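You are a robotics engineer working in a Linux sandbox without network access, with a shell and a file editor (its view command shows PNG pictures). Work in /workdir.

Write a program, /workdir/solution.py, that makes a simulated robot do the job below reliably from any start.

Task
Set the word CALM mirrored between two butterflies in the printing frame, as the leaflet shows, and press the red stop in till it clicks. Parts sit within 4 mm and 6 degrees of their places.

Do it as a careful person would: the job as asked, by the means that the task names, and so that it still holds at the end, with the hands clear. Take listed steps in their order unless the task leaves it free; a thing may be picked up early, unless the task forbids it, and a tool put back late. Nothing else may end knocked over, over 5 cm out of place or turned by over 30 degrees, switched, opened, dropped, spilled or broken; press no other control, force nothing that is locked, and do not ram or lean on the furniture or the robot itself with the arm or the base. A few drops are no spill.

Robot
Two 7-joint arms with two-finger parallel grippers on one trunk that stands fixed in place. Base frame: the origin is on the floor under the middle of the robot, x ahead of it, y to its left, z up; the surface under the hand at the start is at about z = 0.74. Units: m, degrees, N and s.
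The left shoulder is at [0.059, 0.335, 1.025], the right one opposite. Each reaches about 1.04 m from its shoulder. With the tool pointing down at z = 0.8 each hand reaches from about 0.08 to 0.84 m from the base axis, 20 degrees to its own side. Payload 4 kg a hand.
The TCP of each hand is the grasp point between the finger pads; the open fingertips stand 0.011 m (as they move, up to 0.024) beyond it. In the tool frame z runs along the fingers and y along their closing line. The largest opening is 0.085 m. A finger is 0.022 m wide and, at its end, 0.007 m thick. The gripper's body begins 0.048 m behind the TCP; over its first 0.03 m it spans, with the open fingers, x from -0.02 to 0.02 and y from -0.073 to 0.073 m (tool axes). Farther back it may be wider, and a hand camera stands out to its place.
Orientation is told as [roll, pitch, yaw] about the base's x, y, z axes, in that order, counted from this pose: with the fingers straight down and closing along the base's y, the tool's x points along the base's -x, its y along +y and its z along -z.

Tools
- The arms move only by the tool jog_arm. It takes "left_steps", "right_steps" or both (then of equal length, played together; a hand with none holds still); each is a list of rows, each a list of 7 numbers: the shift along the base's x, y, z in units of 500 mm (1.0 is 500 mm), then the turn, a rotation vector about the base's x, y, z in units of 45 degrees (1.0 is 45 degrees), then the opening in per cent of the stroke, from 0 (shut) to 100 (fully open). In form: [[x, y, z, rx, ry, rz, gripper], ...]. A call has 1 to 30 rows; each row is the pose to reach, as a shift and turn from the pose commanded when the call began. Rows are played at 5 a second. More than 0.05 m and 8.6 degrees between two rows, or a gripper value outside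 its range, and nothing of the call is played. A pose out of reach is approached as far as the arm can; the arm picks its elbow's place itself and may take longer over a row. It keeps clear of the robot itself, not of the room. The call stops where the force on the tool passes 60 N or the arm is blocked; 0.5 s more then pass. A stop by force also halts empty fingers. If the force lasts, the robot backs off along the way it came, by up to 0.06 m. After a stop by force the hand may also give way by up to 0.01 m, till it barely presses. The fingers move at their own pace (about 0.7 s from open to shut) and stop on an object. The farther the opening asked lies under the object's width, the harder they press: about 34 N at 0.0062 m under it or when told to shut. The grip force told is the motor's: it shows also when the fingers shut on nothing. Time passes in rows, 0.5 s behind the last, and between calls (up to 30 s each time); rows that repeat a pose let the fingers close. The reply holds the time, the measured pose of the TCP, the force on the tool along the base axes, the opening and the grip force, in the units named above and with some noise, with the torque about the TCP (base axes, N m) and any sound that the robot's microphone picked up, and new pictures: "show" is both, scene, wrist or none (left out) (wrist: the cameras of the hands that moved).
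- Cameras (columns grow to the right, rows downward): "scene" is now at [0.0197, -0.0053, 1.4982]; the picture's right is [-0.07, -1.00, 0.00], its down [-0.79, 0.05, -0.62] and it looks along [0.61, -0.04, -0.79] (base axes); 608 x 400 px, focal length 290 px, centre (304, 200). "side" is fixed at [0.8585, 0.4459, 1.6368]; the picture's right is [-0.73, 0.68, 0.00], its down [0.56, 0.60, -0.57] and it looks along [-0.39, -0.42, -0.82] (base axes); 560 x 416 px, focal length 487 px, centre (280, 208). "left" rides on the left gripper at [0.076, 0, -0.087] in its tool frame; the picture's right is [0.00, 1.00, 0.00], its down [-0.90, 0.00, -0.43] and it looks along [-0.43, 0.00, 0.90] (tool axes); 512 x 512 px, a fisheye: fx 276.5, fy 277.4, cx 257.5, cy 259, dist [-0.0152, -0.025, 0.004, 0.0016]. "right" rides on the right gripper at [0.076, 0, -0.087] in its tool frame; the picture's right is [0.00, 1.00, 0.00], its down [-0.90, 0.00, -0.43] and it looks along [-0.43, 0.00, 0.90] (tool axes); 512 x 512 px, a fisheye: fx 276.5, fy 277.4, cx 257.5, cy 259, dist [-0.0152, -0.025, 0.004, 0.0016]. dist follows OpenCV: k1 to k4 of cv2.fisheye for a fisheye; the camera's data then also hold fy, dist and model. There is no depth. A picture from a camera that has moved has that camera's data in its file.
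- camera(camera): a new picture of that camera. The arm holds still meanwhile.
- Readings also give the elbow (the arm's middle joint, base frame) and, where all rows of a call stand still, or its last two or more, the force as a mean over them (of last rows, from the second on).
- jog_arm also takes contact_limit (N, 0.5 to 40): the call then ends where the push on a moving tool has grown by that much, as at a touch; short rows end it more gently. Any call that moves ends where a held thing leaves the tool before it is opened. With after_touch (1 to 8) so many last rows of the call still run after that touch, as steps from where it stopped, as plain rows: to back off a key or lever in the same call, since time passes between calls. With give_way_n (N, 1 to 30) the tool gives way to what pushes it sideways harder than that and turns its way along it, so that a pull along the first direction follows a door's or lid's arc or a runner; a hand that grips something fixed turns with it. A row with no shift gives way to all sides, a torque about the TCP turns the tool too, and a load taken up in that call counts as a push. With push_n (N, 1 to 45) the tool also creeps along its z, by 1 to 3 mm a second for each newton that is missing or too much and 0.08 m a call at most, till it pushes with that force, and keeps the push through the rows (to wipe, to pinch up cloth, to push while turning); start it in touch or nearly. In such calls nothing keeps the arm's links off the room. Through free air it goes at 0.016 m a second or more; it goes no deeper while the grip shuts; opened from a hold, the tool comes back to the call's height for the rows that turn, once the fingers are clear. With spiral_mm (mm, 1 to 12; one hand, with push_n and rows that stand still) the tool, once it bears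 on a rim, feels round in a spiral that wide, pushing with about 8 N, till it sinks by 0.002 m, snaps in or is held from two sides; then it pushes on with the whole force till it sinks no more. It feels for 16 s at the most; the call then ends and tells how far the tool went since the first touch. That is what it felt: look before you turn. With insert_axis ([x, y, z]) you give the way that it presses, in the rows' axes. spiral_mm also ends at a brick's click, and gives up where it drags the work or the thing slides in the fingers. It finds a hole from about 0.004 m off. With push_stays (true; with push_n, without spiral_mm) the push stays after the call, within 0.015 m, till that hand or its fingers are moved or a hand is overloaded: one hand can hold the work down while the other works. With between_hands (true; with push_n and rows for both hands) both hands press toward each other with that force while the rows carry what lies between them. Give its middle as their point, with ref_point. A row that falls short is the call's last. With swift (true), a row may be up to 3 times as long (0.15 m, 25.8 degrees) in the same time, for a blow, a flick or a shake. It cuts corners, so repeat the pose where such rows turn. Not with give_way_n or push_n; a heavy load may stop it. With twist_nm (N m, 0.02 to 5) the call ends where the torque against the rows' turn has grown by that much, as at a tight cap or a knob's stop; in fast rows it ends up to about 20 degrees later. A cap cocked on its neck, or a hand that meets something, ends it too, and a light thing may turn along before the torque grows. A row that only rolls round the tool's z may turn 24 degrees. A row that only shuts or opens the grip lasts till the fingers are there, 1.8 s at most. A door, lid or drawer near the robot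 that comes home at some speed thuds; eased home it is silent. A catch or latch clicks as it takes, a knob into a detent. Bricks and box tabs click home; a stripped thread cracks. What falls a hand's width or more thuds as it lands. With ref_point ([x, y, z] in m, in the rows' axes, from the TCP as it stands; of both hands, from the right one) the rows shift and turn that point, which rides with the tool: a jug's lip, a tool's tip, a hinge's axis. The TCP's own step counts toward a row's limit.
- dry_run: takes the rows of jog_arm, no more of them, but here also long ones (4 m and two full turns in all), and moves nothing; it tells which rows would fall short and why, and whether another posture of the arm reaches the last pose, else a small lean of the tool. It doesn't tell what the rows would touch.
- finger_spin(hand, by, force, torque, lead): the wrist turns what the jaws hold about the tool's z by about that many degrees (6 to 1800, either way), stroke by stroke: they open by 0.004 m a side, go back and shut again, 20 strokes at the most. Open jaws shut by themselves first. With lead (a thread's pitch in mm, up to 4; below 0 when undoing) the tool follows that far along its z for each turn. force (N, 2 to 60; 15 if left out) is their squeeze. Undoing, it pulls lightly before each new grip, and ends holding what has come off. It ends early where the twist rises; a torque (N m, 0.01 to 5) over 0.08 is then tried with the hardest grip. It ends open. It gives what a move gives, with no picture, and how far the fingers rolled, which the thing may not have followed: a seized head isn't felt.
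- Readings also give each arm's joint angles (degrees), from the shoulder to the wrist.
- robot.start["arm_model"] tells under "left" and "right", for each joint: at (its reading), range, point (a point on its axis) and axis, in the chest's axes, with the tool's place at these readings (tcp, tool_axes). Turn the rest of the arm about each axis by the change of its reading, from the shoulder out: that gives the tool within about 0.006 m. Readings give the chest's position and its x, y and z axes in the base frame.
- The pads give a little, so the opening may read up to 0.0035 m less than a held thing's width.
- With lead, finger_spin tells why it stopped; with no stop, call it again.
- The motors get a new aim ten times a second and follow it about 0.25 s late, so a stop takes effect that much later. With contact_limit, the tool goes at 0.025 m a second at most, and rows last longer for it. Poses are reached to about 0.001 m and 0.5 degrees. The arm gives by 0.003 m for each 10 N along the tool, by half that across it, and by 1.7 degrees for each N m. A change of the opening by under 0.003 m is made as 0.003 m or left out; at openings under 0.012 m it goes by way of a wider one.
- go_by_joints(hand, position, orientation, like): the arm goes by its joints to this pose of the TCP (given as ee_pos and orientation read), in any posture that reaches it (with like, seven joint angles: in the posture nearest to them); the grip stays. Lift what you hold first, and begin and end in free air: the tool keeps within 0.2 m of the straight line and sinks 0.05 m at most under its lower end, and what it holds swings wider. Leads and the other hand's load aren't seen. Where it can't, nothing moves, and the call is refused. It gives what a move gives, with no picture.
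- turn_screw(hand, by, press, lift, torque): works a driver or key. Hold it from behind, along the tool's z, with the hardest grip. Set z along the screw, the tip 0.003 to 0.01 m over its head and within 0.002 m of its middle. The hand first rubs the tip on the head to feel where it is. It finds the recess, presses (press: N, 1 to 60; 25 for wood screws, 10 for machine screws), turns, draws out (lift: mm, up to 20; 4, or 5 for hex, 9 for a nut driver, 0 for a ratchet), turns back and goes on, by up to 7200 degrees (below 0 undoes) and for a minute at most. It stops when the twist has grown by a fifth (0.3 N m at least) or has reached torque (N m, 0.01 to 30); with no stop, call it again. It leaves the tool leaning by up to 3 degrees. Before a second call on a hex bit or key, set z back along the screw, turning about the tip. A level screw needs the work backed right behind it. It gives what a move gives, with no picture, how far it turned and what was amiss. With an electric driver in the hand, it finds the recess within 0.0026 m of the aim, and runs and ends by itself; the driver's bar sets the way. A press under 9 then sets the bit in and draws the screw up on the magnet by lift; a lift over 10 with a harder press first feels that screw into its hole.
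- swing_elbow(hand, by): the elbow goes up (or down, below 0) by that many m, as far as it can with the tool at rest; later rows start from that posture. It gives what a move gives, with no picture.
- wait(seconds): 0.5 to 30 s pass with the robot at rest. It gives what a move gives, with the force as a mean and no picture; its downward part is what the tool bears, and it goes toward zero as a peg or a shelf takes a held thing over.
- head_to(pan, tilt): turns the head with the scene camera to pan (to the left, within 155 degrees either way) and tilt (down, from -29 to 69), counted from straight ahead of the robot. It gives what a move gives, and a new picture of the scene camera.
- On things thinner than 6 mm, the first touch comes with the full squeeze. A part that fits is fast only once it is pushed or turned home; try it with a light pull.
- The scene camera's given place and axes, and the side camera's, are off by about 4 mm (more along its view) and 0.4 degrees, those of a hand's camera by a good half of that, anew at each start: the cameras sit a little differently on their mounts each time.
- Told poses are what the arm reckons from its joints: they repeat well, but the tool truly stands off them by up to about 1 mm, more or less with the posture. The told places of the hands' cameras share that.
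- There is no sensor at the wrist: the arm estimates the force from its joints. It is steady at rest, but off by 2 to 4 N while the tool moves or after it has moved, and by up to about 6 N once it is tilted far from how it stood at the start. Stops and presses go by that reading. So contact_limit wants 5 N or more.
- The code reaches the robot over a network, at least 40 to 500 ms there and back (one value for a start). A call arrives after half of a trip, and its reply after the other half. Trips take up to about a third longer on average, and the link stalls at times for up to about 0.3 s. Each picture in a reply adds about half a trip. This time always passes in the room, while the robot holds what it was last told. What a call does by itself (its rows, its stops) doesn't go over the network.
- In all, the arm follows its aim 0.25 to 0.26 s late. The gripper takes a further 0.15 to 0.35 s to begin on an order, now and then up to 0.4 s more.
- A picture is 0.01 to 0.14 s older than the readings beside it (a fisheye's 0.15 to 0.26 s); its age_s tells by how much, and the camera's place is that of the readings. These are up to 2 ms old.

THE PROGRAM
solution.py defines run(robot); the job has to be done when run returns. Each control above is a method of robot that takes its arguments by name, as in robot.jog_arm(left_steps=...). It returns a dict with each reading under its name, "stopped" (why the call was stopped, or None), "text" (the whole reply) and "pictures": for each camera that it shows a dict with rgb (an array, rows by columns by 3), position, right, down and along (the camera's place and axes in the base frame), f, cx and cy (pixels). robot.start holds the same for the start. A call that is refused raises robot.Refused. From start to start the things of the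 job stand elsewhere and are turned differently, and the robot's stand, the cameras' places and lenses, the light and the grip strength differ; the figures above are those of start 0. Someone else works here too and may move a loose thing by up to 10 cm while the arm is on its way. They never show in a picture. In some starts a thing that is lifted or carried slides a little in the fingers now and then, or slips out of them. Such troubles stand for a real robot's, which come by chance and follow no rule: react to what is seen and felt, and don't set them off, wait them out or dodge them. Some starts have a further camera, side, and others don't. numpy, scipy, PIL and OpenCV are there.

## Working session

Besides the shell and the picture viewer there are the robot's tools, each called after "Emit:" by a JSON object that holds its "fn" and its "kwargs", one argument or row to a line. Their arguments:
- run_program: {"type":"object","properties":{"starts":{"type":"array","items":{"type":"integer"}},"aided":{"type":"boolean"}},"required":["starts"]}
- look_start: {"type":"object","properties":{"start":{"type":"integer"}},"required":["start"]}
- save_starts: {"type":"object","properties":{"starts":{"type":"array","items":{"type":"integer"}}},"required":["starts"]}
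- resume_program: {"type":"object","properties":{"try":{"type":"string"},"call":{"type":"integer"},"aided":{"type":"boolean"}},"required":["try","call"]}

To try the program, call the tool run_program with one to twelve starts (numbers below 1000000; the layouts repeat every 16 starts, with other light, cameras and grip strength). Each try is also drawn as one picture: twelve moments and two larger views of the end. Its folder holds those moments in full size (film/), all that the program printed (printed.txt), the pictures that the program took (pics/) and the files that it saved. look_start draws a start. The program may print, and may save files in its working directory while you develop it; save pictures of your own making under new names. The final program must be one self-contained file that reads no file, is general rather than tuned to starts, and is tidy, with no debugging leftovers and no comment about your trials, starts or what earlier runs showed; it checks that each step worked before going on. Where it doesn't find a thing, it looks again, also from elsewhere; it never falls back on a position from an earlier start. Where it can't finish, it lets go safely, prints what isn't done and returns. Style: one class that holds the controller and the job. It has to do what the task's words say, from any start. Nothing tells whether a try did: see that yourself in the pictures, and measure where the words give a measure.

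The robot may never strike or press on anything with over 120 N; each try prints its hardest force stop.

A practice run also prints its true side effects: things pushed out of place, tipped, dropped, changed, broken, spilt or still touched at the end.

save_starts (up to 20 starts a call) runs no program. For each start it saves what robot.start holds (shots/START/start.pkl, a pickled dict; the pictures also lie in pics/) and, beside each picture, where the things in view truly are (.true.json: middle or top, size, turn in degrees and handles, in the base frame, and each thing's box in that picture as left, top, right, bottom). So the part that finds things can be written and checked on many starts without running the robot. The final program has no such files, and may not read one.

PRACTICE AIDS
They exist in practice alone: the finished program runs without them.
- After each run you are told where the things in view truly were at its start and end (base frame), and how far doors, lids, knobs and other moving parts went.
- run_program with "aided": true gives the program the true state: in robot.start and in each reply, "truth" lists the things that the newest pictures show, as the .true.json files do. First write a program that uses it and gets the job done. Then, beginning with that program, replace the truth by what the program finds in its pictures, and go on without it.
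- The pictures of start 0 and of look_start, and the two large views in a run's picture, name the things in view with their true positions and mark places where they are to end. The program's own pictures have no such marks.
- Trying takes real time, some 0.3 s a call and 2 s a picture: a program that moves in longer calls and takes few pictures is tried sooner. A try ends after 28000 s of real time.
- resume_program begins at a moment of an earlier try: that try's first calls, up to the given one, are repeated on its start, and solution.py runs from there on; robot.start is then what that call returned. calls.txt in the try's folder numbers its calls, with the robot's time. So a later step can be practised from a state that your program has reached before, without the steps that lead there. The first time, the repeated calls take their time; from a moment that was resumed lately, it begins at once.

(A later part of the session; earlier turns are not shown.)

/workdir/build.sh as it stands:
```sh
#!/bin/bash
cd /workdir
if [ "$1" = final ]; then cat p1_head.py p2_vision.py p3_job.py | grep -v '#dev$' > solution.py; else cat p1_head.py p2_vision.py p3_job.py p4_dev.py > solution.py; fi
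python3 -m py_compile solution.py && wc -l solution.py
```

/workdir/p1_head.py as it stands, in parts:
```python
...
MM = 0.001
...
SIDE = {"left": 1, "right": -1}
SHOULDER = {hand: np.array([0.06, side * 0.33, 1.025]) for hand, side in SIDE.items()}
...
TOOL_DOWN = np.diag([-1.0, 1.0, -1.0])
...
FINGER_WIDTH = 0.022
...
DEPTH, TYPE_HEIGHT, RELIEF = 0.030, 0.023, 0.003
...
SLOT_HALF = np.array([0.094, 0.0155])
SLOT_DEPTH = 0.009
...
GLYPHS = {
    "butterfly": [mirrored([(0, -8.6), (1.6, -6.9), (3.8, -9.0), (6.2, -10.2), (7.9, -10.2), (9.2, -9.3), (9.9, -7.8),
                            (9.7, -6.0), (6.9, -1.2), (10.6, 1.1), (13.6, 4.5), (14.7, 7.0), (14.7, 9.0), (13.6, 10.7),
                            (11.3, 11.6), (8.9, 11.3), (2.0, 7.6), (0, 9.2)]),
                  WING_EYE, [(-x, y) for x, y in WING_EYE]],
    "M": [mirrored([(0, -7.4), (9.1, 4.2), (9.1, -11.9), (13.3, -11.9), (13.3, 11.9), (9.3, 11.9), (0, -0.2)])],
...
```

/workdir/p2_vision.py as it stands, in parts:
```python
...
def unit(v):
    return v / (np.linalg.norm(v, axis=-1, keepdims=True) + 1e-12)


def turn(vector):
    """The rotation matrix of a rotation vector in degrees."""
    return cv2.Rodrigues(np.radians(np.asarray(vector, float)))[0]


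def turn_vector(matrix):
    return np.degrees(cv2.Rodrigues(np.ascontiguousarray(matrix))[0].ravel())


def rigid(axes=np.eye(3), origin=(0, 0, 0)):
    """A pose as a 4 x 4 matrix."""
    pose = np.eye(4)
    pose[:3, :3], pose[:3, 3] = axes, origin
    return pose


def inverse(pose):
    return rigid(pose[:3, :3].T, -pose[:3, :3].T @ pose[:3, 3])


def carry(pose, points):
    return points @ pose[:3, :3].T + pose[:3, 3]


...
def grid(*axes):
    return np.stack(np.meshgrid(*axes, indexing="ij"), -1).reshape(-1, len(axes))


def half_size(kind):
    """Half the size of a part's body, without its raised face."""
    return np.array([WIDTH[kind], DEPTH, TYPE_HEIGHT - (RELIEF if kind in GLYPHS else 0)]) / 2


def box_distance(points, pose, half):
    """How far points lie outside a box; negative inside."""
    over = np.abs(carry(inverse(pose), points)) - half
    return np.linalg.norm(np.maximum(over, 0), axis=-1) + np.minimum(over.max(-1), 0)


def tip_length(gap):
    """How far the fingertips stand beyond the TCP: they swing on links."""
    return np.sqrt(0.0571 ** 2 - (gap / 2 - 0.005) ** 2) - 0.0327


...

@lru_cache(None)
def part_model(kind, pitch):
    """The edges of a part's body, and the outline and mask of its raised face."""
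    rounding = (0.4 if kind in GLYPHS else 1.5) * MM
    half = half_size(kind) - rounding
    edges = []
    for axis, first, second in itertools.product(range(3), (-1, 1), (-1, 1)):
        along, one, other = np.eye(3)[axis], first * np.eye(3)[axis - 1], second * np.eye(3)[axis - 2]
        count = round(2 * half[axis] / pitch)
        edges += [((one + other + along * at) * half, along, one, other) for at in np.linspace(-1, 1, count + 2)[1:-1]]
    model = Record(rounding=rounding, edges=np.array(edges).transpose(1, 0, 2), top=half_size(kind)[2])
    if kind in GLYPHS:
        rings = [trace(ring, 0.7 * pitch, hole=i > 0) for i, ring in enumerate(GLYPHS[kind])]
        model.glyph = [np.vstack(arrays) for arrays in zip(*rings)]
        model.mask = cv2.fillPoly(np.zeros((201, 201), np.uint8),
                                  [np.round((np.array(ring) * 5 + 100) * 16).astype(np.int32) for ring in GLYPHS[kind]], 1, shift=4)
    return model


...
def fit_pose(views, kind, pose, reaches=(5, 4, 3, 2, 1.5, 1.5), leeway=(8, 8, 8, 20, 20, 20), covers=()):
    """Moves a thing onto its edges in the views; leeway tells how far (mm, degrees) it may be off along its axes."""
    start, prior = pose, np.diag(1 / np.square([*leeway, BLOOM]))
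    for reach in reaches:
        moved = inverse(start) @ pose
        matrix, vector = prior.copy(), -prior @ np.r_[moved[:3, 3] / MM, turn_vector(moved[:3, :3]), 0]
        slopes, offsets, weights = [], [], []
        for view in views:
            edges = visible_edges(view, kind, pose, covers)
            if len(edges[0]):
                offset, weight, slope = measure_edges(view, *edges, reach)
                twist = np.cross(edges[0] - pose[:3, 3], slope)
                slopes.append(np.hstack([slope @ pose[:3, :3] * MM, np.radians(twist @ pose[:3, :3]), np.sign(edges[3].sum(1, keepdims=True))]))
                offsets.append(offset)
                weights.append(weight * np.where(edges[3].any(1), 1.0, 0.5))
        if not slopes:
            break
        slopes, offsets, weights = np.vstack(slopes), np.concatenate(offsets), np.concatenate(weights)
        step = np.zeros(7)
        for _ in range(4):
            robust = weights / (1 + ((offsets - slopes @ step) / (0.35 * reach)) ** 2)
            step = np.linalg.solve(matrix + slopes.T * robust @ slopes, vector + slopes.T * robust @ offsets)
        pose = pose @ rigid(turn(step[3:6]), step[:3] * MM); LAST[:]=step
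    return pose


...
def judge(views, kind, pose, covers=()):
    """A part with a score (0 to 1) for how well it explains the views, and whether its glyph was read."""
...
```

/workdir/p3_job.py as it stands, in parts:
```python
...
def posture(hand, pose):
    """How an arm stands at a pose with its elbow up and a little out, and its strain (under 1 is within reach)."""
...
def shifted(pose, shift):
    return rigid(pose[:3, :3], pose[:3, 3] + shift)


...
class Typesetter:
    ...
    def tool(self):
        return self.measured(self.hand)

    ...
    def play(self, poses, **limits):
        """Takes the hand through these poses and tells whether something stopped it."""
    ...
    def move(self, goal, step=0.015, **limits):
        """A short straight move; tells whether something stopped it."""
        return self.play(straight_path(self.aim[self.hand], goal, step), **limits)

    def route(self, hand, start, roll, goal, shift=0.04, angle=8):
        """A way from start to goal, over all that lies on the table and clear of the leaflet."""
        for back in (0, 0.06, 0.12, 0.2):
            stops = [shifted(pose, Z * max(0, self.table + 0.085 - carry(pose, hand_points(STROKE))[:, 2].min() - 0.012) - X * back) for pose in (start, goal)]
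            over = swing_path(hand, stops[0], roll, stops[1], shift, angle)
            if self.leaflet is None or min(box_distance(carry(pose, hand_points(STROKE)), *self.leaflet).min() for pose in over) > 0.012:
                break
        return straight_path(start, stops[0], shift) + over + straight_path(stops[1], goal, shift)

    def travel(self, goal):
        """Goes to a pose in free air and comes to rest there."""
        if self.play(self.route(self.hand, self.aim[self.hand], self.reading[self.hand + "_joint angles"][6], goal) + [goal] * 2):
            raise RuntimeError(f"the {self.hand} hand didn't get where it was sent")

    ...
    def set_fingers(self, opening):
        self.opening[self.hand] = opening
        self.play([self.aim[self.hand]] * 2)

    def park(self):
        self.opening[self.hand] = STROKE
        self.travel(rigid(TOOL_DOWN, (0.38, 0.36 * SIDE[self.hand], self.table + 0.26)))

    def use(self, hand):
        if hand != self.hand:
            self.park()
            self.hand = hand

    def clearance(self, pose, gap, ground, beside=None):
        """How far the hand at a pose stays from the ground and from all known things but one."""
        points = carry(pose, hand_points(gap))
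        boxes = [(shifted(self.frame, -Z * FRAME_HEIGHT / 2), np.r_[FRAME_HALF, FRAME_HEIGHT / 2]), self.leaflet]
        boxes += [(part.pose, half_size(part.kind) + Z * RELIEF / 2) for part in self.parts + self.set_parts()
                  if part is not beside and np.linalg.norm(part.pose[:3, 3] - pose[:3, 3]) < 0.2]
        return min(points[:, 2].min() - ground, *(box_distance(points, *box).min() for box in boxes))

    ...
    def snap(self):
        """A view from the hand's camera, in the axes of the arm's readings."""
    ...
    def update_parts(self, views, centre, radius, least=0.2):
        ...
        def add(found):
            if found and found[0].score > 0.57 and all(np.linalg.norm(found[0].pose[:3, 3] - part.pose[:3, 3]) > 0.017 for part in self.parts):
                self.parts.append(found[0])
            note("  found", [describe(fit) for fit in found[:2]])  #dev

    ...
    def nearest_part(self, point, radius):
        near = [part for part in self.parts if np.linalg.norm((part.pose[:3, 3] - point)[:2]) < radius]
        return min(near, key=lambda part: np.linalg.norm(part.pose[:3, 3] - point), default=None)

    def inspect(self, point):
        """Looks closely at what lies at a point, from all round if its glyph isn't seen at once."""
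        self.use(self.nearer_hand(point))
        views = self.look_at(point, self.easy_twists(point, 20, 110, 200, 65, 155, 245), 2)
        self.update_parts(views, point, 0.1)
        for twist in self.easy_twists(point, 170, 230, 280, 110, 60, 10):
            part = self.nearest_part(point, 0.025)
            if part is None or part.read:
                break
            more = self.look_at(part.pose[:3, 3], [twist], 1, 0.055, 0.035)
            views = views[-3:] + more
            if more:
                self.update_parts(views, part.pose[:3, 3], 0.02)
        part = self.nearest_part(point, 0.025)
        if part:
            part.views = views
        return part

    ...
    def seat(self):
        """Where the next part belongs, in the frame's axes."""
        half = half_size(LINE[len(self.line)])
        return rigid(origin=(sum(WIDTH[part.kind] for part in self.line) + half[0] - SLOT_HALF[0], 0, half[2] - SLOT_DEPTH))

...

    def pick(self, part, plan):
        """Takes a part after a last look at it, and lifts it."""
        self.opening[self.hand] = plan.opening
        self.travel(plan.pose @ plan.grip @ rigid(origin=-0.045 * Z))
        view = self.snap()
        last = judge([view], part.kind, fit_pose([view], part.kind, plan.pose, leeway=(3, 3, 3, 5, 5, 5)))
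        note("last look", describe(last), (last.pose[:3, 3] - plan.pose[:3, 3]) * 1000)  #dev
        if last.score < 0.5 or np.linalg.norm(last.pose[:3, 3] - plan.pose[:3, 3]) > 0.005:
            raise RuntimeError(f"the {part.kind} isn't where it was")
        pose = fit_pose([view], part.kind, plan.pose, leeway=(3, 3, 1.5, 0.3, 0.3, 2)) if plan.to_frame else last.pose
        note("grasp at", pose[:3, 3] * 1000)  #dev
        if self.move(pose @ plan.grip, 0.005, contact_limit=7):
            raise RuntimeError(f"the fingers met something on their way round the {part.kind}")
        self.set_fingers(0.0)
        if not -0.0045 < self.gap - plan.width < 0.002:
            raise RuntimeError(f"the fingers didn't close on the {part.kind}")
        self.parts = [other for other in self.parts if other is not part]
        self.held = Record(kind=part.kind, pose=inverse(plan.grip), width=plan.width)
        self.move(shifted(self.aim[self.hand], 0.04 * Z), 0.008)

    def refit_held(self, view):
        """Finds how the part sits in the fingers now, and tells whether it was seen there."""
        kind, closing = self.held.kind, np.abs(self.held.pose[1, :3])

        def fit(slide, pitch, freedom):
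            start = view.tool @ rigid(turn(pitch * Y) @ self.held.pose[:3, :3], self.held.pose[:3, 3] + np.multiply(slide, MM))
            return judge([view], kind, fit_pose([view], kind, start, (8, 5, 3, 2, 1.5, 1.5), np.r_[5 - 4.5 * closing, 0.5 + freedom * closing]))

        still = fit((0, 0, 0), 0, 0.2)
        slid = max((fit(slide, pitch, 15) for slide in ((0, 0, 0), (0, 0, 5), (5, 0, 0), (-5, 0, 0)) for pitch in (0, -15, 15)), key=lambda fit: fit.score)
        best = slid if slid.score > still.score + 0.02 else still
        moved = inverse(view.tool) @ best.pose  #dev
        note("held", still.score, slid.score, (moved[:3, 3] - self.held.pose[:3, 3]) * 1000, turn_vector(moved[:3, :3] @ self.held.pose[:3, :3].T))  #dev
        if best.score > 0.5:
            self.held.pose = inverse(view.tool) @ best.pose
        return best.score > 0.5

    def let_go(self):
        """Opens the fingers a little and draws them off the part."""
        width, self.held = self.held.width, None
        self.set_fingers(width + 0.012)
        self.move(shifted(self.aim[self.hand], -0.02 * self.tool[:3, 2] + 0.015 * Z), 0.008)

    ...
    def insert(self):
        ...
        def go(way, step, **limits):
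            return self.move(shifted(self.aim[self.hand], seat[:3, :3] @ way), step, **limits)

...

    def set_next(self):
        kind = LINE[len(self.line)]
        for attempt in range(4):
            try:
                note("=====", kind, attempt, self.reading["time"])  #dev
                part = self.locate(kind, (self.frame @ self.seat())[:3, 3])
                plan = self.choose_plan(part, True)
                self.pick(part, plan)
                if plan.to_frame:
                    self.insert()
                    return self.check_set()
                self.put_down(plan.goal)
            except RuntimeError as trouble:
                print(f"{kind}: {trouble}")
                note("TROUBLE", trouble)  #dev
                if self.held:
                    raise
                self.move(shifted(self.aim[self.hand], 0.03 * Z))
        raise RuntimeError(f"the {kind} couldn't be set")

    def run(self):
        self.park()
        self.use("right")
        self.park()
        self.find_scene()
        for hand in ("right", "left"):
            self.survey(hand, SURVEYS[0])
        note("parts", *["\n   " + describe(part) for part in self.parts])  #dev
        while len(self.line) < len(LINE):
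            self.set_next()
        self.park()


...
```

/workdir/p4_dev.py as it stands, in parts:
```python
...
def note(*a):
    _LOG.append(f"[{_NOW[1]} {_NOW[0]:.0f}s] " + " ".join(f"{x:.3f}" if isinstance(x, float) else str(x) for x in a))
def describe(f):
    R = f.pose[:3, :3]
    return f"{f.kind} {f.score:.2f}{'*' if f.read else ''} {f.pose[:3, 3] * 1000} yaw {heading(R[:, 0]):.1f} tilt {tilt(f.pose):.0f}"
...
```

```bash
cd /workdir && python3 - <<'E'
s=open('p2_vision.py').read()
s=s.replace("; LAST[:]=step","")
s=s.replace("np.square([*leeway, BLOOM])","np.square([*leeway, 0.5])")
s=s.replace('''    rounding = (0.4 if kind in GLYPHS else 1.5) * MM
    half = half_size(kind) - rounding
''','''    rounding, inset = np.multiply((0.4, 0) if kind in GLYPHS else (2.0, 0.27), MM)
    half = half_size(kind) - rounding - inset
''')
s=s.replace('''    """Moves a thing onto its edges in the views; leeway tells how far (mm, degrees) it may be off along its axes."""''','''    """Moves a thing onto its edges in the views; leeway tells how far (mm, degrees) it may be off along its axes.

    A seventh unknown takes up how far blur makes the light side of each edge spread.
    """''')
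open('p2_vision.py','w').write(s)

s=open('p3_job.py').read()
a=s.index('    def pick('); b=s.index('    def let_go')
s=s[:a]+'''    def pick(self, part, plan):
        """Takes a part after a last look at it from two places, and lifts it."""
        before = plan.pose @ plan.grip @ rigid(origin=-0.045 * Z)
        beside = max((before @ rigid(origin=(0, side * 0.05, -0.015)) for side in (1, -1)),
                     key=lambda pose: min(self.clearance(pose, plan.opening, self.table) / 0.015, 1) - posture(self.hand, pose).strain / 3)
        self.opening[self.hand], views = plan.opening, []
        for pose in (beside, before)[self.clearance(beside, plan.opening, self.table) < 0.008:]:
            self.travel(pose)
            views.append(self.snap())
        pose = fit_pose(views, part.kind, plan.pose, leeway=(5, 5, 5, 5, 5, 5))
        pose = fit_pose(views, part.kind, levelled(pose), (2, 1.5), (5, 5, 5, 0.1, 0.1, 0.1))
        last = judge(views[-1:], part.kind, pose)
        note("last look", describe(last), (pose[:3, 3] - plan.pose[:3, 3]) * 1000)  #dev
        if last.score < 0.5 or np.linalg.norm(pose[:3, 3] - plan.pose[:3, 3]) > 0.006:
            raise RuntimeError(f"the {part.kind} isn't where it was")
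        goal = pose @ plan.grip
        if (self.move(goal @ rigid(origin=-0.012 * Z), 0.005, contact_limit=7)
                or self.nudge(goal[:3, 3] - self.tool[:3, 3], 0.003, contact_limit=7)):
            raise RuntimeError(f"the fingers met something on their way round the {part.kind}")
        self.set_fingers(0.0)
        if not -0.0045 < self.gap - plan.width < 0.002:
            raise RuntimeError(f"the fingers didn't close on the {part.kind}")
        self.parts = [other for other in self.parts if other is not part]
        between = carry(inverse(self.tool), pose[:3, 3]) * (1, 0, 1)
        note("gripped", (between - inverse(plan.grip)[:3, 3]) * 1000, self.gap * 1000)  #dev
        self.held = Record(kind=part.kind, pose=rigid(plan.grip[:3, :3].T, between), width=plan.width)
        self.nudge(0.04 * Z, 0.008)

    def refit_held(self, view):
        """Finds how the part sits in the fingers now, and tells whether it was seen there."""
        kind, closing = self.held.kind, np.abs(self.held.pose[1, :3])

        def fit(slide, pitch, shift, swing):
            start = view.tool @ rigid(turn(pitch * Y) @ self.held.pose[:3, :3], self.held.pose[:3, 3] + np.multiply(slide, MM))
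            leeway = np.r_[np.maximum(0.5 * closing, shift * (1 - closing)), np.maximum(swing * closing, 0.3)]
            return judge([view], kind, fit_pose([view], kind, start, (8, 5, 3, 2, 1.5, 1.5), leeway))

        still = fit((0, 0, 0), 0, 0.3, 0.3)
        slid = max((fit(slide, pitch, 5, 10) for slide in ((0, 0, 0), (0, 0, 5), (5, 0, 0), (-5, 0, 0)) for pitch in (0, -12, 12)),
                   key=lambda fit: fit.score)
        best = slid if slid.score > still.score + 0.04 else still
        for f in (still, slid): moved = inverse(view.tool) @ f.pose; note("held", f.score, (moved[:3, 3] - self.held.pose[:3, 3]) * 1000, turn_vector(moved[:3, :3] @ self.held.pose[:3, :3].T))  #dev
        if best.score > 0.5:
            self.held.pose = inverse(view.tool) @ best.pose
        return best.score > 0.5

'''+s[b:]
s=s.replace('''    def route(self''','''    def nudge(self, way, step=0.015, **limits):
        return self.move(shifted(self.aim[self.hand], way), step, **limits)

    def route(self''')
s=s.replace("return self.move(shifted(self.aim[self.hand], seat[:3, :3] @ way), step, **limits)","return self.nudge(seat[:3, :3] @ way, step, **limits)")
s=s.replace("self.move(shifted(self.aim[self.hand], -0.02 * self.tool[:3, 2] + 0.015 * Z), 0.008)","self.nudge(0.015 * Z - 0.02 * self.tool[:3, 2], 0.008)")
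s=s.replace("self.move(shifted(self.aim[self.hand], 0.03 * Z))","self.nudge(0.03 * Z)")
s=s.replace('''@lru_cache(None)
def hand_points''','''def levelled(pose):
    """The pose laid flat on one of its faces, if it nearly is."""
    up = max(np.vstack([pose[:3, :3].T, -pose[:3, :3].T]), key=lambda face: face[2])
    return rigid(turn(np.degrees(np.cross(up, Z))) @ pose[:3, :3], pose[:3, 3]) if up[2] > np.cos(np.radians(6)) else pose


@lru_cache(None)
def hand_points''')
s=s.replace('''            if found and found[0].score > 0.57 and all(np.linalg.norm(found[0].pose[:3, 3] - part.pose[:3, 3]) > 0.017 for part in self.parts):
''','''            if found and found[0].score > 0.57 and all(np.linalg.norm(found[0].pose[:3, 3] - part.pose[:3, 3]) > 0.017 for part in self.parts):
                found[0].pose = levelled(found[0].pose)
''')
s=s.replace('''        if part:
            part.views = views
        return part''','''        return part''').replace('''        part = self.nearest_part(point, 0.025)
        return part''','''        return self.nearest_part(point, 0.025)''')
s=s.replace('''    def set_next(self):''','''    def press_stop(self):
        """Presses on the stop's top with the shut fingertips, harder and harder, till it clicks."""
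        top = carry(self.frame, np.array([SLOT_HALF[0] - 0.007, 0, TYPE_HEIGHT - SLOT_DEPTH]))
        tips = grid((-FINGER_WIDTH / 2, FINGER_WIDTH / 2), (-0.007, 0.007), [tip_length(0)])
        options = []
        for hand, twist, lean in itertools.product(SIDE, range(0, 360, 90), (0, 10, 20, 30)):
            axes = turn(lean * unit(np.cross(top - SHOULDER[hand], Z))) @ self.frame[:3, :3] @ turn(twist * Z) @ TOOL_DOWN
            corners = tips @ axes.T
            pose = rigid(axes, top - corners[corners[:, 2] < corners[:, 2].min() + 0.001].mean(0))
            strain = posture(hand, pose).strain
            if strain < 1 and box_distance(carry(pose, hand_points(0)), *self.leaflet).min() > 0.01:
                options.append((2 * strain ** 2 + (lean / 15) ** 2 + 0.3 * (hand != self.hand), hand, pose))
        _, hand, pose = min(options, key=lambda option: option[0])
        self.use(hand)
        self.opening[hand] = 0.0
        self.travel(shifted(pose, 0.025 * Z))
        self.nudge(pose[:3, 3] - self.tool[:3, 3] + 0.01 * Z, 0.004, contact_limit=7)
        self.nudge(pose[:3, 3] - self.tool[:3, 3] - 0.005 * Z, 0.001, contact_limit=5)
        for force in (8, 12, 16, 20, 25, 30, 35, 40, 45):
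            self.play([self.aim[hand]] * 8, push_n=force)
            note("press", force, (self.tool[:3, 3] - pose[:3, 3]) * 1000, self.clicked)  #dev
            if self.clicked:
                break
        self.nudge(0.04 * Z, 0.005)

    def set_next(self):''')
s=s.replace('''            self.set_next()
        self.park()''','''            self.set_next()
        self.press_stop()
        self.park()''')
open('p3_job.py','w').write(s)
E
./build.sh
cat > lg.sh <<'E'
#!/bin/bash
# lg.sh run [pattern-to-drop]
grep -v "${2:-   \. \|found\|snap\|dry\|^   \|frame}" runs/$1*/log.txt | cut -c1-${W:-170}
E
chmod +x lg.sh
```

```text
1219 solution.py
```

Emit:
{"fn": "run_program", "kwargs": {
  "starts": [3,0],
  "aided": true
}}

```text
start 3: the program ran to its end; ended at 70 s after 26 calls; force stops 0; side effects: none; picture: runs/010_start3/film.png
truly, at the start (base frame, m): printing frame middle [0.657, 0.018, 0.75], turned -2.0 degrees; butterfly ornament middle [0.619, 0.201, 0.758], turned 56.0 degrees; letter m block middle [0.652, 0.359, 0.758], turned -103.0 degrees; letter l block middle [0.76, -0.27, 0.758], turned 166.0 degrees; letter a block middle [0.712, 0.166, 0.758], turned 103.0 degrees; letter c block middle [0.59, -0.379, 0.758], turned -34.0 degrees; butterfly ornament middle [0.583, -0.253, 0.758], turned 12.0 degrees; end stop middle [0.631, -0.44, 0.757], turned -89.0 degrees; sorts board middle [0.679, -0.358, 0.743], turned -89.0 degrees; letter p block middle [0.735, -0.382, 0.758], turned -85.0 degrees; type board middle [0.697, 0.25, 0.743], turned -95.0 degrees; letter e block middle [0.748, 0.265, 0.758], turned -100.0 degrees
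truly, at the end (base frame, m): printing frame middle [0.657, 0.018, 0.75], turned -2.0 degrees; butterfly ornament middle [0.619, 0.201, 0.758], turned 56.0 degrees; letter m block middle [0.652, 0.359, 0.758], turned -103.0 degrees; letter l block middle [0.76, -0.27, 0.758], turned 166.0 degrees; letter a block middle [0.712, 0.166, 0.758], turned 103.0 degrees; letter c block middle [0.59, -0.379, 0.758], turned -34.0 degrees; butterfly ornament middle [0.583, -0.253, 0.758], turned 12.0 degrees; end stop middle [0.631, -0.44, 0.757], turned -89.0 degrees; type board middle [0.697, 0.25, 0.743], turned -95.0 degrees; letter e block middle [0.748, 0.265, 0.758], turned -100.0 degrees; sorts board middle [0.679, -0.358, 0.743], turned -89.0 degrees; letter p block middle [0.735, -0.382, 0.758], turned -85.0 degrees; wood type leaflet middle [0.954, -0.1, 0.873], turned -97.0 degrees

    ~~~~^^^^^^^^^^^^^
  File "solution.py", line 1180, in run
    Typesetter(robot).run()
    ~~~~~~~~~~~~~~~~~~~~~^^
  File "solution.py", line 1174, in run
    self.set_next()
    ~~~~~~~~~~~~~^^
  File "solution.py", line 1152, in set_next
    self.pick(part, plan)
    ~~~~~~~~~^^^^^^^^^^^^
  File "solution.py", line 1004, in pick
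    for pose in (beside, before)[self.clearance(beside, plan.opening, self.table) < 0.008:]:
                ~~~~~~~~~~~~~~~~^^^^^^^^^^^^^^^^^^^^^^^^^^^^^^^^^^^^^^^^^^^^^^^^^^^^^^^^^^^
TypeError: slice indices must be integers or None or have an __index__ method

time [66.9, 26] cpu 26

start 0: the program ran to its end; ended at 82 s after 31 calls; force stops 0; side effects: none; picture: runs/010_start0/film.png
truly, at the start (base frame, m): printing frame middle [0.607, -0.094, 0.75], turned 155.0 degrees; butterfly ornament middle [0.694, 0.245, 0.757], turned -172.0 degrees; letter m block middle [0.507, 0.182, 0.758], turned 4.0 degrees; letter l block middle [0.556, -0.239, 0.758], turned -32.0 degrees; letter a block middle [0.551, 0.386, 0.757], turned 3.0 degrees; letter c block middle [0.485, -0.283, 0.758], turned -1.0 degrees; butterfly ornament middle [0.602, -0.432, 0.758], turned -114.0 degrees; end stop middle [0.531, -0.431, 0.754], turned 57.0 degrees; sorts board middle [0.589, -0.339, 0.743], turned -93.0 degrees; type board middle [0.581, 0.267, 0.743], turned -96.0 degrees; letter e block middle [0.633, 0.281, 0.758], turned -101.0 degrees; letter p block middle [0.642, -0.368, 0.758], turned -89.0 degrees; wood type leaflet middle [0.876, -0.065, 0.873], turned -87.0 degrees
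truly, at the end (base frame, m): printing frame middle [0.607, -0.094, 0.75], turned 155.0 degrees; butterfly ornament middle [0.694, 0.245, 0.757], turned -172.0 degrees; letter m block middle [0.507, 0.182, 0.758], turned 4.0 degrees; letter l block middle [0.556, -0.239, 0.758], turned -32.0 degrees; letter a block middle [0.551, 0.386, 0.757], turned 3.0 degrees; letter c block middle [0.485, -0.283, 0.758], turned -1.0 degrees; butterfly ornament middle [0.584, -0.355, 0.758], turned -112.0 degrees; end stop middle [0.531, -0.431, 0.754], turned 64.0 degrees; sorts board middle [0.589, -0.339, 0.743], turned -93.0 degrees; letter p block middle [0.642, -0.368, 0.758], turned -89.0 degrees; type board middle [0.581, 0.267, 0.743], turned -96.0 degrees; letter e block middle [0.633, 0.281, 0.758], turned -101.0 degrees; wood type leaflet middle [0.876, -0.065, 0.873], turned -87.0 degrees

    ~~~~^^^^^^^^^^^^^
  File "solution.py", line 1180, in run
    Typesetter(robot).run()
    ~~~~~~~~~~~~~~~~~~~~~^^
  File "solution.py", line 1174, in run
    self.set_next()
    ~~~~~~~~~~~~~^^
  File "solution.py", line 1152, in set_next
    self.pick(part, plan)
    ~~~~~~~~~^^^^^^^^^^^^
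  File "solution.py", line 1004, in pick
    for pose in (beside, before)[self.clearance(beside, plan.opening, self.table) < 0.008:]:
                ~~~~~~~~~~~~~~~~^^^^^^^^^^^^^^^^^^^^^^^^^^^^^^^^^^^^^^^^^^^^^^^^^^^^^^^^^^^
TypeError: slice indices must be integers or None or have an __index__ method

time [80.4, 31] cpu 22
```

```bash
cd /workdir && ./lg.sh 010_start3 | tail -42; tail -12 runs/010_start3/log.txt | cut -c1-400;  ./lg.sh 010_start0 | tail -32
```

```text
[4 8s] scene [0.66 0.02 0.76] 0.000 0.932 [ 0.88 -0.09  0.74] -98.000 0.950
[12 21s] mount right [ 0.76  2.73 -1.15] 0.819
[21 47s] mount left [ 0.09  0.46 -0.02] 0.898
[21 47s] parts 
[21 47s] ===== butterfly 0 47.200
[26 67s] plan left True 0.000 0.048 grip [0. 1. 0.] [ 0.  0. -1.] [ 0.    0.   25.02] [0.58 0.02 0.76]
[26 67s] Traceback (most recent call last):
  File "solution.py", line 1212, in run
  File "solution.py", line 1180, in run
  File "solution.py", line 1174, in run
  File "solution.py", line 1152, in set_next
  File "solution.py", line 1004, in pick
TypeError: slice indices must be integers or None or have an __index__ method
    Typesetter(robot).run()
    ~~~~~~~~~~~~~~~~~~~~~^^
  File "solution.py", line 1174, in run
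    self.set_next()
    ~~~~~~~~~~~~~^^
  File "solution.py", line 1152, in set_next
    self.pick(part, plan)
    ~~~~~~~~~^^^^^^^^^^^^
  File "solution.py", line 1004, in pick
    for pose in (beside, before)[self.clearance(beside, plan.opening, self.table) < 0.008:]:
                ~~~~~~~~~~~~~~~~^^^^^^^^^^^^^^^^^^^^^^^^^^^^^^^^^^^^^^^^^^^^^^^^^^^^^^^^^^^
TypeError: slice indices must be integers or None or have an __index__ method
[4 9s] scene [ 0.61 -0.09  0.76] 156.000 0.939 [ 0.8  -0.06  0.74] -88.000 0.946
[12 22s] mount right [-0.26  1.51  0.89] 0.854
[21 48s] mount left [-0.24 -0.35 -3.27] 0.901
[21 48s] parts 
[21 48s] ===== butterfly 0 48.100
[31 80s] plan right True 0.007 0.048 grip [0. 1. 0.] [ 0.  0. -1.] [ 0.    0.   25.02] [ 0.68 -0.13  0.76]
[31 80s] Traceback (most recent call last):
  File "solution.py", line 1212, in run
  File "solution.py", line 1180, in run
  File "solution.py", line 1174, in run
  File "solution.py", line 1152, in set_next
  File "solution.py", line 1004, in pick
TypeError: slice indices must be integers or None or have an __index__ method
```

```bash
cd /workdir && python3 - <<'E'
s=open('p3_job.py').read()
s=s.replace("for pose in (beside, before)[self.clearance(beside, plan.opening, self.table) < 0.008:]:","for pose in (beside, before) if self.clearance(beside, plan.opening, self.table) > 0.008 else (before,):")
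open('p3_job.py','w').write(s)
E
./build.sh
```

```text
1219 solution.py
```

Emit:
{"fn": "run_program", "kwargs": {
  "starts": [3,0],
  "aided": true
}}

```text
start 3: the program ran to its end; ended at 442 s after 230 calls; force stops 0; side effects: none; picture: runs/011_start3/film.png
truly, at the start (base frame, m): printing frame middle [0.657, 0.018, 0.75], turned -2.0 degrees; butterfly ornament middle [0.619, 0.201, 0.758], turned 56.0 degrees; letter m block middle [0.652, 0.359, 0.758], turned -103.0 degrees; letter l block middle [0.76, -0.27, 0.758], turned 166.0 degrees; letter a block middle [0.712, 0.166, 0.758], turned 103.0 degrees; letter c block middle [0.59, -0.379, 0.758], turned -34.0 degrees; butterfly ornament middle [0.583, -0.253, 0.758], turned 12.0 degrees; end stop middle [0.631, -0.44, 0.757], turned -89.0 degrees; sorts board middle [0.679, -0.358, 0.743], turned -89.0 degrees; letter p block middle [0.735, -0.382, 0.758], turned -85.0 degrees; type board middle [0.697, 0.25, 0.743], turned -95.0 degrees; letter e block middle [0.748, 0.265, 0.758], turned -100.0 degrees
truly, at the end (base frame, m): printing frame middle [0.656, 0.018, 0.75], turned -2.0 degrees; butterfly ornament middle [0.579, 0.02, 0.762], turned -2.0 degrees; letter m block middle [0.611, 0.019, 0.762], turned -2.0 degrees; letter l block middle [0.637, 0.019, 0.762], turned -2.0 degrees; letter a block middle [0.66, 0.018, 0.762], turned -2.0 degrees; letter c block middle [0.686, 0.017, 0.762], turned -1.0 degrees; butterfly ornament middle [0.715, 0.016, 0.762], turned -1.0 degrees; end stop middle [0.742, 0.015, 0.763], turned 177.0 degrees; sorts board middle [0.679, -0.358, 0.743], turned -89.0 degrees; type board middle [0.697, 0.25, 0.743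], turned -95.0 degrees; letter p block middle [0.735, -0.382, 0.758], turned -85.0 degrees
time [442.2, 230] cpu 35

start 0: the program ran to its end; ended at 561 s after 278 calls; force stops 0; side effects: none; picture: runs/011_start0/film.png
truly, at the start (base frame, m): printing frame middle [0.607, -0.094, 0.75], turned 155.0 degrees; butterfly ornament middle [0.694, 0.245, 0.757], turned -172.0 degrees; letter m block middle [0.507, 0.182, 0.758], turned 4.0 degrees; letter l block middle [0.556, -0.239, 0.758], turned -32.0 degrees; letter a block middle [0.551, 0.386, 0.757], turned 3.0 degrees; letter c block middle [0.485, -0.283, 0.758], turned -1.0 degrees; butterfly ornament middle [0.602, -0.432, 0.758], turned -114.0 degrees; end stop middle [0.531, -0.431, 0.754], turned 57.0 degrees; sorts board middle [0.589, -0.339, 0.743], turned -93.0 degrees; type board middle [0.581, 0.267, 0.743], turned -96.0 degrees; letter e block middle [0.633, 0.281, 0.758], turned -101.0 degrees; letter p block middle [0.642, -0.368, 0.758], turned -89.0 degrees; wood type leaflet middle [0.876, -0.065, 0.873], turned -87.0 degrees
truly, at the end (base frame, m): printing frame middle [0.608, -0.094, 0.75], turned 155.0 degrees; butterfly ornament middle [0.677, -0.127, 0.762], turned 155.0 degrees; letter m block middle [0.648, -0.113, 0.762], turned 155.0 degrees; letter l block middle [0.625, -0.102, 0.762], turned 155.0 degrees; letter a block middle [0.604, -0.092, 0.762], turned 155.0 degrees; letter c block middle [0.581, -0.081, 0.762], turned 155.0 degrees; butterfly ornament middle [0.555, -0.069, 0.762], turned 155.0 degrees; end stop middle [0.532, -0.058, 0.761], turned -25.0 degrees; sorts board middle [0.589, -0.339, 0.743], turned -93.0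 degrees; type board middle [0.581, 0.267, 0.743], turned -96.0 degrees; letter p block middle [0.642, -0.368, 0.758], turned -89.0 degrees; letter e block middle [0.633, 0.281, 0.758], turned -101.0 degrees
butterfly: the part slipped out of the fingers
time [560.8, 278] cpu 27
```

```bash
cd /workdir && ./lg.sh 011_start3 | tail -42; tail -7 runs/011_start3/log.txt | cut -c1-400;  ./lg.sh 011_start0 | tail -32
```

```text
[141 274s] last look C 0.82* [ 589.75 -378.95  756.12] yaw -34.2 tilt 0 [-0.89  0.11  1.91]
[144 280s] gripped [0.66 0.   0.01] 30.000
[149 288s] held 0.700 [-0.26 -0.14 -0.35] [-0.02  0.08  0.01]
[149 288s] held 0.786 [ 0.08 -0.06 -0.75] [ 0.02  2.51 -0.  ]
[151 291s] above [ 3.24 -0.24 12.59] lowest 0.342
[152 293s] entry [ 3.54 -0.13 10.79]
[153 295s] lowered False [3.53 0.17 1.19]
[154 297s] slid [-0.48 -0.05  2.4 ]
[156 300s] seated False [-0.19  0.16  0.3 ]
[160 306s] check C 0.77* [685.93  16.92 762.22] yaw -0.8 tilt 2 [-0.78 -0.46  1.26] [-0.88 -2.17  0.81]
[160 306s] ===== butterfly 0 305.700
[165 314s] plan right True 1.124 0.048 grip [0. 1. 0.] [ 0.34  0.   -0.94] [-8.04  0.   24.86] [0.72 0.02 0.76]
[169 322s] last look butterfly 0.81* [ 583.78 -253.22  756.11] yaw 11.6 tilt 0 [-0.61 -0.21  2.42]
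[172 327s] gripped [0.17 0.   0.59] 30.000
[177 334s] held 0.656 [-0.15 -0.01 -0.15] [ 0.06  0.19 -0.12]
[177 334s] held 0.725 [ 0.8  -0.03 -1.23] [ 0.07  1.7  -0.09]
[179 338s] above [ 3.63 -0.08 12.15] lowest 0.583
[180 339s] entry [ 3.1   1.05 11.05]
[181 342s] lowered False [3.13 0.15 1.55]
[182 343s] slid [-1.53  0.12  2.16]
[184 347s] seated True [-0.99  0.59  0.65]
[188 352s] check butterfly 0.75* [714.52  17.26 761.97] yaw -0.6 tilt 2 [-1.67  0.77  1.07] [2.25 0.41 0.99]
[188 352s] ===== stop 0 351.700
[193 360s] plan right True 1.316 0.048 grip [0. 1. 0.] [ 0.34  0.   -0.94] [ 1.39  0.   23.36] [0.74 0.02 0.76]
[198 370s] last look stop 0.71* [ 631.89 -441.14  757.74] yaw 90.5 tilt 0 [-0.26 -1.54  2.29]
[201 376s] gripped [-0.39 -0.    0.35] 30.000
[207 389s] held 0.481 [-0.32 -0.14 -0.13] [ 0.01  0.05 -0.02]
[207 389s] held 0.657 [-1.91 -0.11  2.83] [ 0.01  3.81 -0.02]
[209 393s] above [ 1.53 -0.32 12.45] lowest 0
[210 394s] entry [ 1.02 -0.14 11.15]
[211 397s] lowered False [ 0.98 -0.65  2.06]
[212 398s] seated False [ 1.91 -0.48 -1.22]
[216 403s] check stop 0.00 [737.42  16.06 766.75] yaw 2.1 tilt 2 [-2.54  0.47  4.42] [ 1.7  -0.82  3.8 ]
[220 416s] press 8 [ 3.22  0.54 -1.54] False
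[221 418s] press 12 [ 3.82  0.64 -1.94] False
[222 421s] press 16 [ 7.92  0.94 -2.94] False
[223 423s] press 20 [ 16.12   2.24 -12.84] False
[224 426s] press 25 [ 18.92   2.84 -15.34] False
[225 428s] press 30 [ 19.12   3.04 -15.54] False
[226 430s] press 35 [ 19.32   3.14 -15.64] False
[227 432s] press 40 [ 19.32   3.44 -15.74] False
[228 435s] press 45 [ 19.72   3.74 -15.94] False
[226 430s] press 35 [ 19.32   3.14 -15.64] False
[227 432s]    . r 8 {'push_n': 40} [761.6  25.6 784.7] [ 19.1   8.8 -90.7] F [-12.6 -11.2  35.7] gap 0.0 q [45 22 48 50]  
[227 432s] press 40 [ 19.32   3.44 -15.74] False
[228 435s]    . r 8 {'push_n': 45} [762.   25.9 784.5] [ 19.    8.6 -90.8] F [-17.  -13.6  40.9] gap 0.0 q [44 22 49 50]  
[228 435s] press 45 [ 19.72   3.74 -15.94] False
[229 437s]    . r 9  [760.   28.3 790.1] [ 18.1   9.1 -90.4] F [ 3.  -1.3  2.2] gap 0.0 q [44 22 50 51]  
[230 442s]    . r 20  [ 378.5 -358.3  998.7] [-0.4  0.1  0.1] F [ 1.6  0.5 -0.5] gap 84.7 q [109  16  67 167]  
[208 416s] entry [ 2.96 -0.15 11.56]
[209 419s] lowered False [ 2.79 -0.01  1.26]
[210 420s] slid [-0.39 -0.1   0.76]
[212 423s] seated False [-0.03  0.02 -1.24]
[216 429s] check butterfly 0.83* [555.1  -70.22 760.21] yaw 155.2 tilt 1 [-0.03  0.11 -0.87] [0.44 0.71 0.3 ]
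[216 429s] ===== stop 0 428.700
[222 441s] plan right False 1.527 0.048 grip [-0. -1. -0.] [ 0.87  0.   -0.5 ] [-21.48   0.    12.79] [0.44 0.05 0.75]
[226 448s] last look stop 0.83* [ 531.94 -431.27  754.33] yaw -33.0 tilt 90 [0.54 0.35 0.95]
[229 454s] gripped [ 0.57 -0.   -0.3 ] 30.000
[232 460s] held 0.629 [ 0.25 -0.    0.09] [-0. -0.  0.]
[232 460s] held 0.804 [ 2.28 -0.   -2.97] [-0.01  2.44  0.02]
[234 467s] put down True [ 1.15 -0.63  4.27]
[236 470s] ===== stop 1 469.900
[241 479s] plan right True 0.000 0.048 grip [-0. -1. -0.] [ 0.  0. -1.] [ 5.    0.   23.52] [ 0.53 -0.06  0.76]
[245 484s] last look stop 0.71* [440.62  55.62 751.47] yaw 120.2 tilt 0 [-0.28  0.17  0.91]
[248 491s] gripped [-0.11  0.    0.  ] 30.000
[253 499s] held 0.566 [ 0.61 -0.03  0.47] [-0.    0.06  0.  ]
[253 499s] held 0.830 [ 0.31 -0.06  1.62] [ 0.    2.63 -0.01]
[255 503s] above [ 0.61 -0.23 12.61] lowest 0
[256 504s] entry [ 0.79 -0.37 10.91]
[257 507s] lowered False [ 0.57 -0.14  1.41]
[258 508s] seated False [ 0.48 -0.36 -0.79]
[262 514s] check stop 0.86* [531.15 -57.75 763.72] yaw 155.1 tilt 7 [ 0.82 -0.37  1.15] [-0.18  7.05  0.2 ]
[267 530s] press 8 [ 0.48  0.66 -1.56] False
[268 533s] press 12 [ 0.48  0.66 -1.66] False
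[269 535s] press 16 [ 0.48  0.66 -1.66] False
[270 538s] press 20 [ 0.58  0.66 -1.66] False
[271 540s] press 25 [ 0.58  0.66 -1.66] False
[272 543s] press 30 [ 0.68  0.66 -1.76] False
[273 545s] press 35 [ 0.78  0.66 -1.76] False
[274 548s] press 40 [ 0.88  0.66 -1.76] False
[275 550s] press 45 [ 0.98  0.66 -1.76] False
```

```bash
cd /workdir && tail -36 runs/011_start0/log.txt | cut -c1-330 | grep '   \. '; grep '   \. ' runs/011_start*/log.txt | sed 's/.*q \[[^]]*\]//' | sort | uniq -c | cut -c1-500; grep -B12 -A25 slipped runs/011_start0/log.txt | cut -c1-200; grep -n "sound\|click" runs/011_start0/calls.txt | head
```

```text
[257 507s]    . r 10 {'contact_limit': 8} [525.8 -55.9 789.3] [  0.2  -2.6 -25.2] F [-0.4  1.5 -0.9] gap 30.0 q [ 87  26  48 103]  
[258 508s]    . r 4 {'contact_limit': 5} [526.  -55.7 787.1] [  0.1  -2.6 -25.2] F [-1.4  1.2  2.6] gap 30.0 q [ 87  26  48 103]  
[259 510s]    . r 2  [525.9 -55.8 785. ] [  0.1  -2.6 -25.2] F [-0.2  0.7 -0.2] gap 42.0 q [ 87  26  48 103]  
[260 512s]    . r 5  [524.7 -55.6 820.4] [  0.2  -2.6 -25.2] F [ 0.1 -0.3 -2.3] gap 42.0 q [ 86  25  52 104]  
[261 514s]    . r 5  [525.  -56.  840.3] [  0.   -2.6 -25.1] F [-1.   1.2 -2.6] gap 85.3 q [ 84  24  55 105]  
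[263 520s]    . r 20  [527.3 -56.8 826.8] [   0.2    0.3 -174. ] F [ 0.1 -0.3 -0.8] gap 0.0 q [ 84 -11  53 -16]  
[264 523s]    . r 7  [528.5 -57.3 822.9] [  0.2   0.  154.9] F [ 1.   0.4 -0.8] gap 0.0 q [ 84 -18  54 -41]  
[265 524s]    . r 4 {'contact_limit': 7} [528.3 -57.  808.3] [  0.2   0.  154.9] F [-0.4  1.1 -0.1] gap 0.0 q [ 84 -18  52 -41]  
[266 528s]    . r 16 {'contact_limit': 5} [529.6 -56.6 796.7] [  0.2   0.  154.9] F [0.1 1.3 1.7] gap 0.0 q [ 85 -19  51 -41] stopped in row 15 (right hand): the force on the tool changed by as much as was asked; the commanded pose now lies on the row's line, as far along as the tool got stopped in row 15 (right hand): the force
[267 530s]    . r 8 {'push_n': 8} [529.5 -56.5 796.7] [  0.1   0.  154.9] F [-2.4 -0.4  8.4] gap 0.0 q [ 85 -19  51 -41]  
[268 533s]    . r 8 {'push_n': 12} [529.5 -56.5 796.6] [  0.1   0.1 154.9] F [-3.6 -0.8 12. ] gap 0.0 q [ 85 -19  51 -41]  
[269 535s]    . r 8 {'push_n': 16} [529.5 -56.5 796.6] [  0.1   0.1 154.9] F [-4.6 -1.3 15.4] gap 0.0 q [ 85 -19  51 -41]  
[270 538s]    . r 8 {'push_n': 20} [529.6 -56.5 796.6] [  0.    0.1 154.9] F [-6.5 -2.5 20.6] gap 0.0 q [ 85 -19  51 -41]  
[271 540s]    . r 8 {'push_n': 25} [529.6 -56.5 796.6] [  0.    0.1 154.9] F [-8.  -3.4 25.8] gap 0.0 q [ 85 -19  51 -41]  
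[272 543s]    . r 8 {'push_n': 30} [529.7 -56.5 796.5] [  0.    0.1 154.9] F [-9.2 -4.  29.3] gap 0.0 q [ 85 -19  51 -41]  
[273 545s]    . r 8 {'push_n': 35} [529.8 -56.5 796.5] [  0.    0.2 154.8] F [-11.   -5.   34.6] gap 0.0 q [ 85 -19  51 -41]  
[274 548s]    . r 8 {'push_n': 40} [529.9 -56.5 796.5] [ -0.1   0.2 154.8] F [-12.4  -5.9  40. ] gap 0.0 q [ 85 -19  50 -41]  
[275 550s]    . r 8 {'push_n': 45} [530.  -56.5 796.5] [ -0.1   0.2 154.8] F [-14.3  -6.8  45. ] gap 0.0 q [ 85 -19  50 -41]  
[276 553s]    . r 9  [528.9 -57.1 811.2] [  0.1   0.  154.9] F [-0.9  0.4 -1.6] gap 0.0 q [ 84 -18  52 -41]  
[277 558s]    . r 20  [ 420.3 -278.3  952.7] [  0.   -0.3 -55.1] F [ 0.1  0.4 -1.1] gap 85.3 q [109   5  57 111]  
[278 561s]    . r 10  [ 379.9 -359.6  999.5] [-0.2  0.2 -0.2] F [-0.4  2.1 -1.2] gap 85.3 q [109  10  66 174]  
    365   
      1  stopped in row 12 (right hand): the force on the tool changed by as much as was asked; the commanded pose now lies on the row's line, as far along as the tool got stopped in row 12 (right hand): the force on the tool changed by as much as was asked; the commanded pose now lies on the row's line, as far along as the tool got
      2  stopped in row 15 (right hand): the force on the tool changed by as much as was asked; the commanded pose now lies on the row's line, as far along as the tool got stopped in row 15 (right hand): the force on the tool changed by as much as was asked; the commanded pose now lies on the row's line, as far along as the tool got
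      2  stopped in row 5 (right hand): the force on the tool changed by as much as was asked; the commanded pose now lies on the row's line, as far along as the tool got stopped in row 5 (right hand): the force on the tool changed by as much as was asked; the commanded pose now lies on the row's line, as far along as the tool got
      1  stopped in row 7 (right hand): the held thing left the tool; the commanded pose is now the measured one stopped in row 7 (right hand): the held thing left the tool; the commanded pose is now the measured one
[27 68s] plan right True 0.007 0.048 grip [0. 1. 0.] [ 0.  0. -1.] [ 0.    0.   25.02] [ 0.68 -0.13  0.76]
[28 72s]    . r 6  [ 647.6 -454.   840.6] [   0.1    0.1 -114.3] F [-0.4  1.5 -0.7] gap 48.3 q [67 17 64 67]  
[29 72s] snap 10
[30 74s]    . r 6  [ 601.9 -433.3  825.7] [   0.1    0.1 -114.3] F [ 0.  -0.7 -0.1] gap 48.3 q [81 18 55 64]  
[31 74s] snap 11
[31 74s] last look butterfly 0.83* [ 602.61 -433.12  756.42] yaw -114.1 tilt 0 [0.24 0.17 0.49]
[32 77s]    . r 7 {'contact_limit': 7} [ 602.3 -432.9  792.9] [   0.1    0.1 -114.2] F [ 0.  -0.5  0.9] gap 48.3 q [82 19 51 63]  
[33 79s]    . r 4 {'contact_limit': 7} [ 602.7 -434.1  781.7] [   0.1    0.1 -114.3] F [-0.1  1.6  1.2] gap 48.1 q [82 19 50 63]  
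[34 81s]    . r 2  [ 602.8 -433.9  782.2] [   0.1    0.1 -114.3] F [-0.1  1.4  1.8] gap 30.0 q [82 19 50 63]  
[34 81s] gripped [ 0.58 -0.    0.76] 30.000
[35 83s]    . r 6  [ 602.8 -433.8  822. ] [   0.1    0.1 -114.3] F [-0.1 -0.4 -1.4] gap 30.0 q [81 18 55 64]  
[36 85s]    . r 16  [ 588.  -262.3  839.4] [   0.3    0.1 -158.1] F [ 0.2 -0.3 -0.4] gap 0.0 q [85  7 53  9] stopped in row 7 (right hand): the held thing left the tool; the commanded pose is now the 
[36 85s] TROUBLE the part slipped out of the fingers
[37 86s]    . r 3  [ 587.5 -262.2  869.8] [   0.3    0.1 -158.1] F [ 0.4  0.1 -3. ] gap 0.0 q [83  6 57 10]  
[37 86s] ===== butterfly 1 86.200
[38 92s]    . r 20  [ 389.5 -355.3  993.3] [ 0.  -0.3 -7.8] F [ 0.1  1.1 -0.1] gap 84.8 q [109  10  64 165]  
[39 94s]    . r 4  [ 379.8 -359.9 1000.3] [ 0.   0.  -0.2] F [-1.4  0.7 -0.4] gap 84.8 q [109   9  65 175]  
[40 97s]    . l 14  [693.2 244.9 835.8] [ 0.1  0.  12.6] F [0.3 2.  0.2] gap 85.3 q [ 55  42  76 138]  
[41 97s] snap 12
[42 102s]    . l 16  [693.6 244.9 835.7] [  0.1   0.  102.3] F [ 1.   1.3 -0.6] gap 85.3 q [55 27 72 56]  
[43 102s] snap 13
[43 102s]   found ['butterfly 0.85* [693.41 245.28 755.28] yaw -172.5 tilt 18']
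[43 102s]   found ['E 0.83* [632.51 281.14 756.25] yaw -101.1 tilt 0']
[43 102s]   found ['butterfly 0.24 [709.06 213.37 755.67] yaw -58.6 tilt 172', 'M 0.23 [707.29 214.46 757.3 ] yaw 30.1 tilt 173']
[44 102s] dry left every row is in reach
[44 102s] plan left True 1.034 0.048 grip [0. 1. 0.] [-0.34  0.   -0.94] [ 8.04  0.   24.86] [ 0.68 -0.13  0.76]
[45 108s]    . l 15  [686.1 288.8 844.2] [  -3.5    2.6 -174. ] F [ 1.   1.5 -0.2] gap 48.3 q [ 62  15  64 -20]  
[46 108s] snap 14
[47 111s]    . l 6  [691.8 239.8 826. ] [  -3.5    2.6 -174. ] F [1.  1.2 1.1] gap 48.3 q [ 60  14  65 -24]  
[48 111s] snap 15
[48 111s] last look butterfly 0.84* [693.61 245.11 755.36] yaw -172.2 tilt 17 [ 0.2  -0.18  0.09]
[49 114s]    . l 7 {'contact_limit': 7} [692.7 242.  792.9] [  -3.4    3.  -173.4] F [ 1.2  2.2 -1.2] gap 48.3 q [ 62  15  60 -25]  
[50 115s]    . l 4 {'contact_limit': 7} [693.4 243.4 781.2] [  -3.4    3.  -173.5] F [1.2 0.2 0.2] gap 48.3 q [ 62  15  59 -25]  
[51 117s]    . l 2  [693.8 243.6 782.1] [  -3.4    3.1 -173.4] F [1.  0.4 0.6] gap 30.0 q [ 62  15  59 -24]  
[51 117s] gripped [-0.51  0.    0.63] 30.000
[52 119s]    . l 6  [693.7 243.7 822.3] [  -3.4    3.1 -173.4] F [ 1.1  1.2 -1.3] gap 30.0 q [ 60  14  63 -24]  
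[53 122s]    . l 13  [574.1 -78.4 856. ] [  0.2  19.9 155. ] F [0.6 0.9 0.2] gap 30.0 q [ 79  24  39 -33]  
[54 122s] snap 16
```

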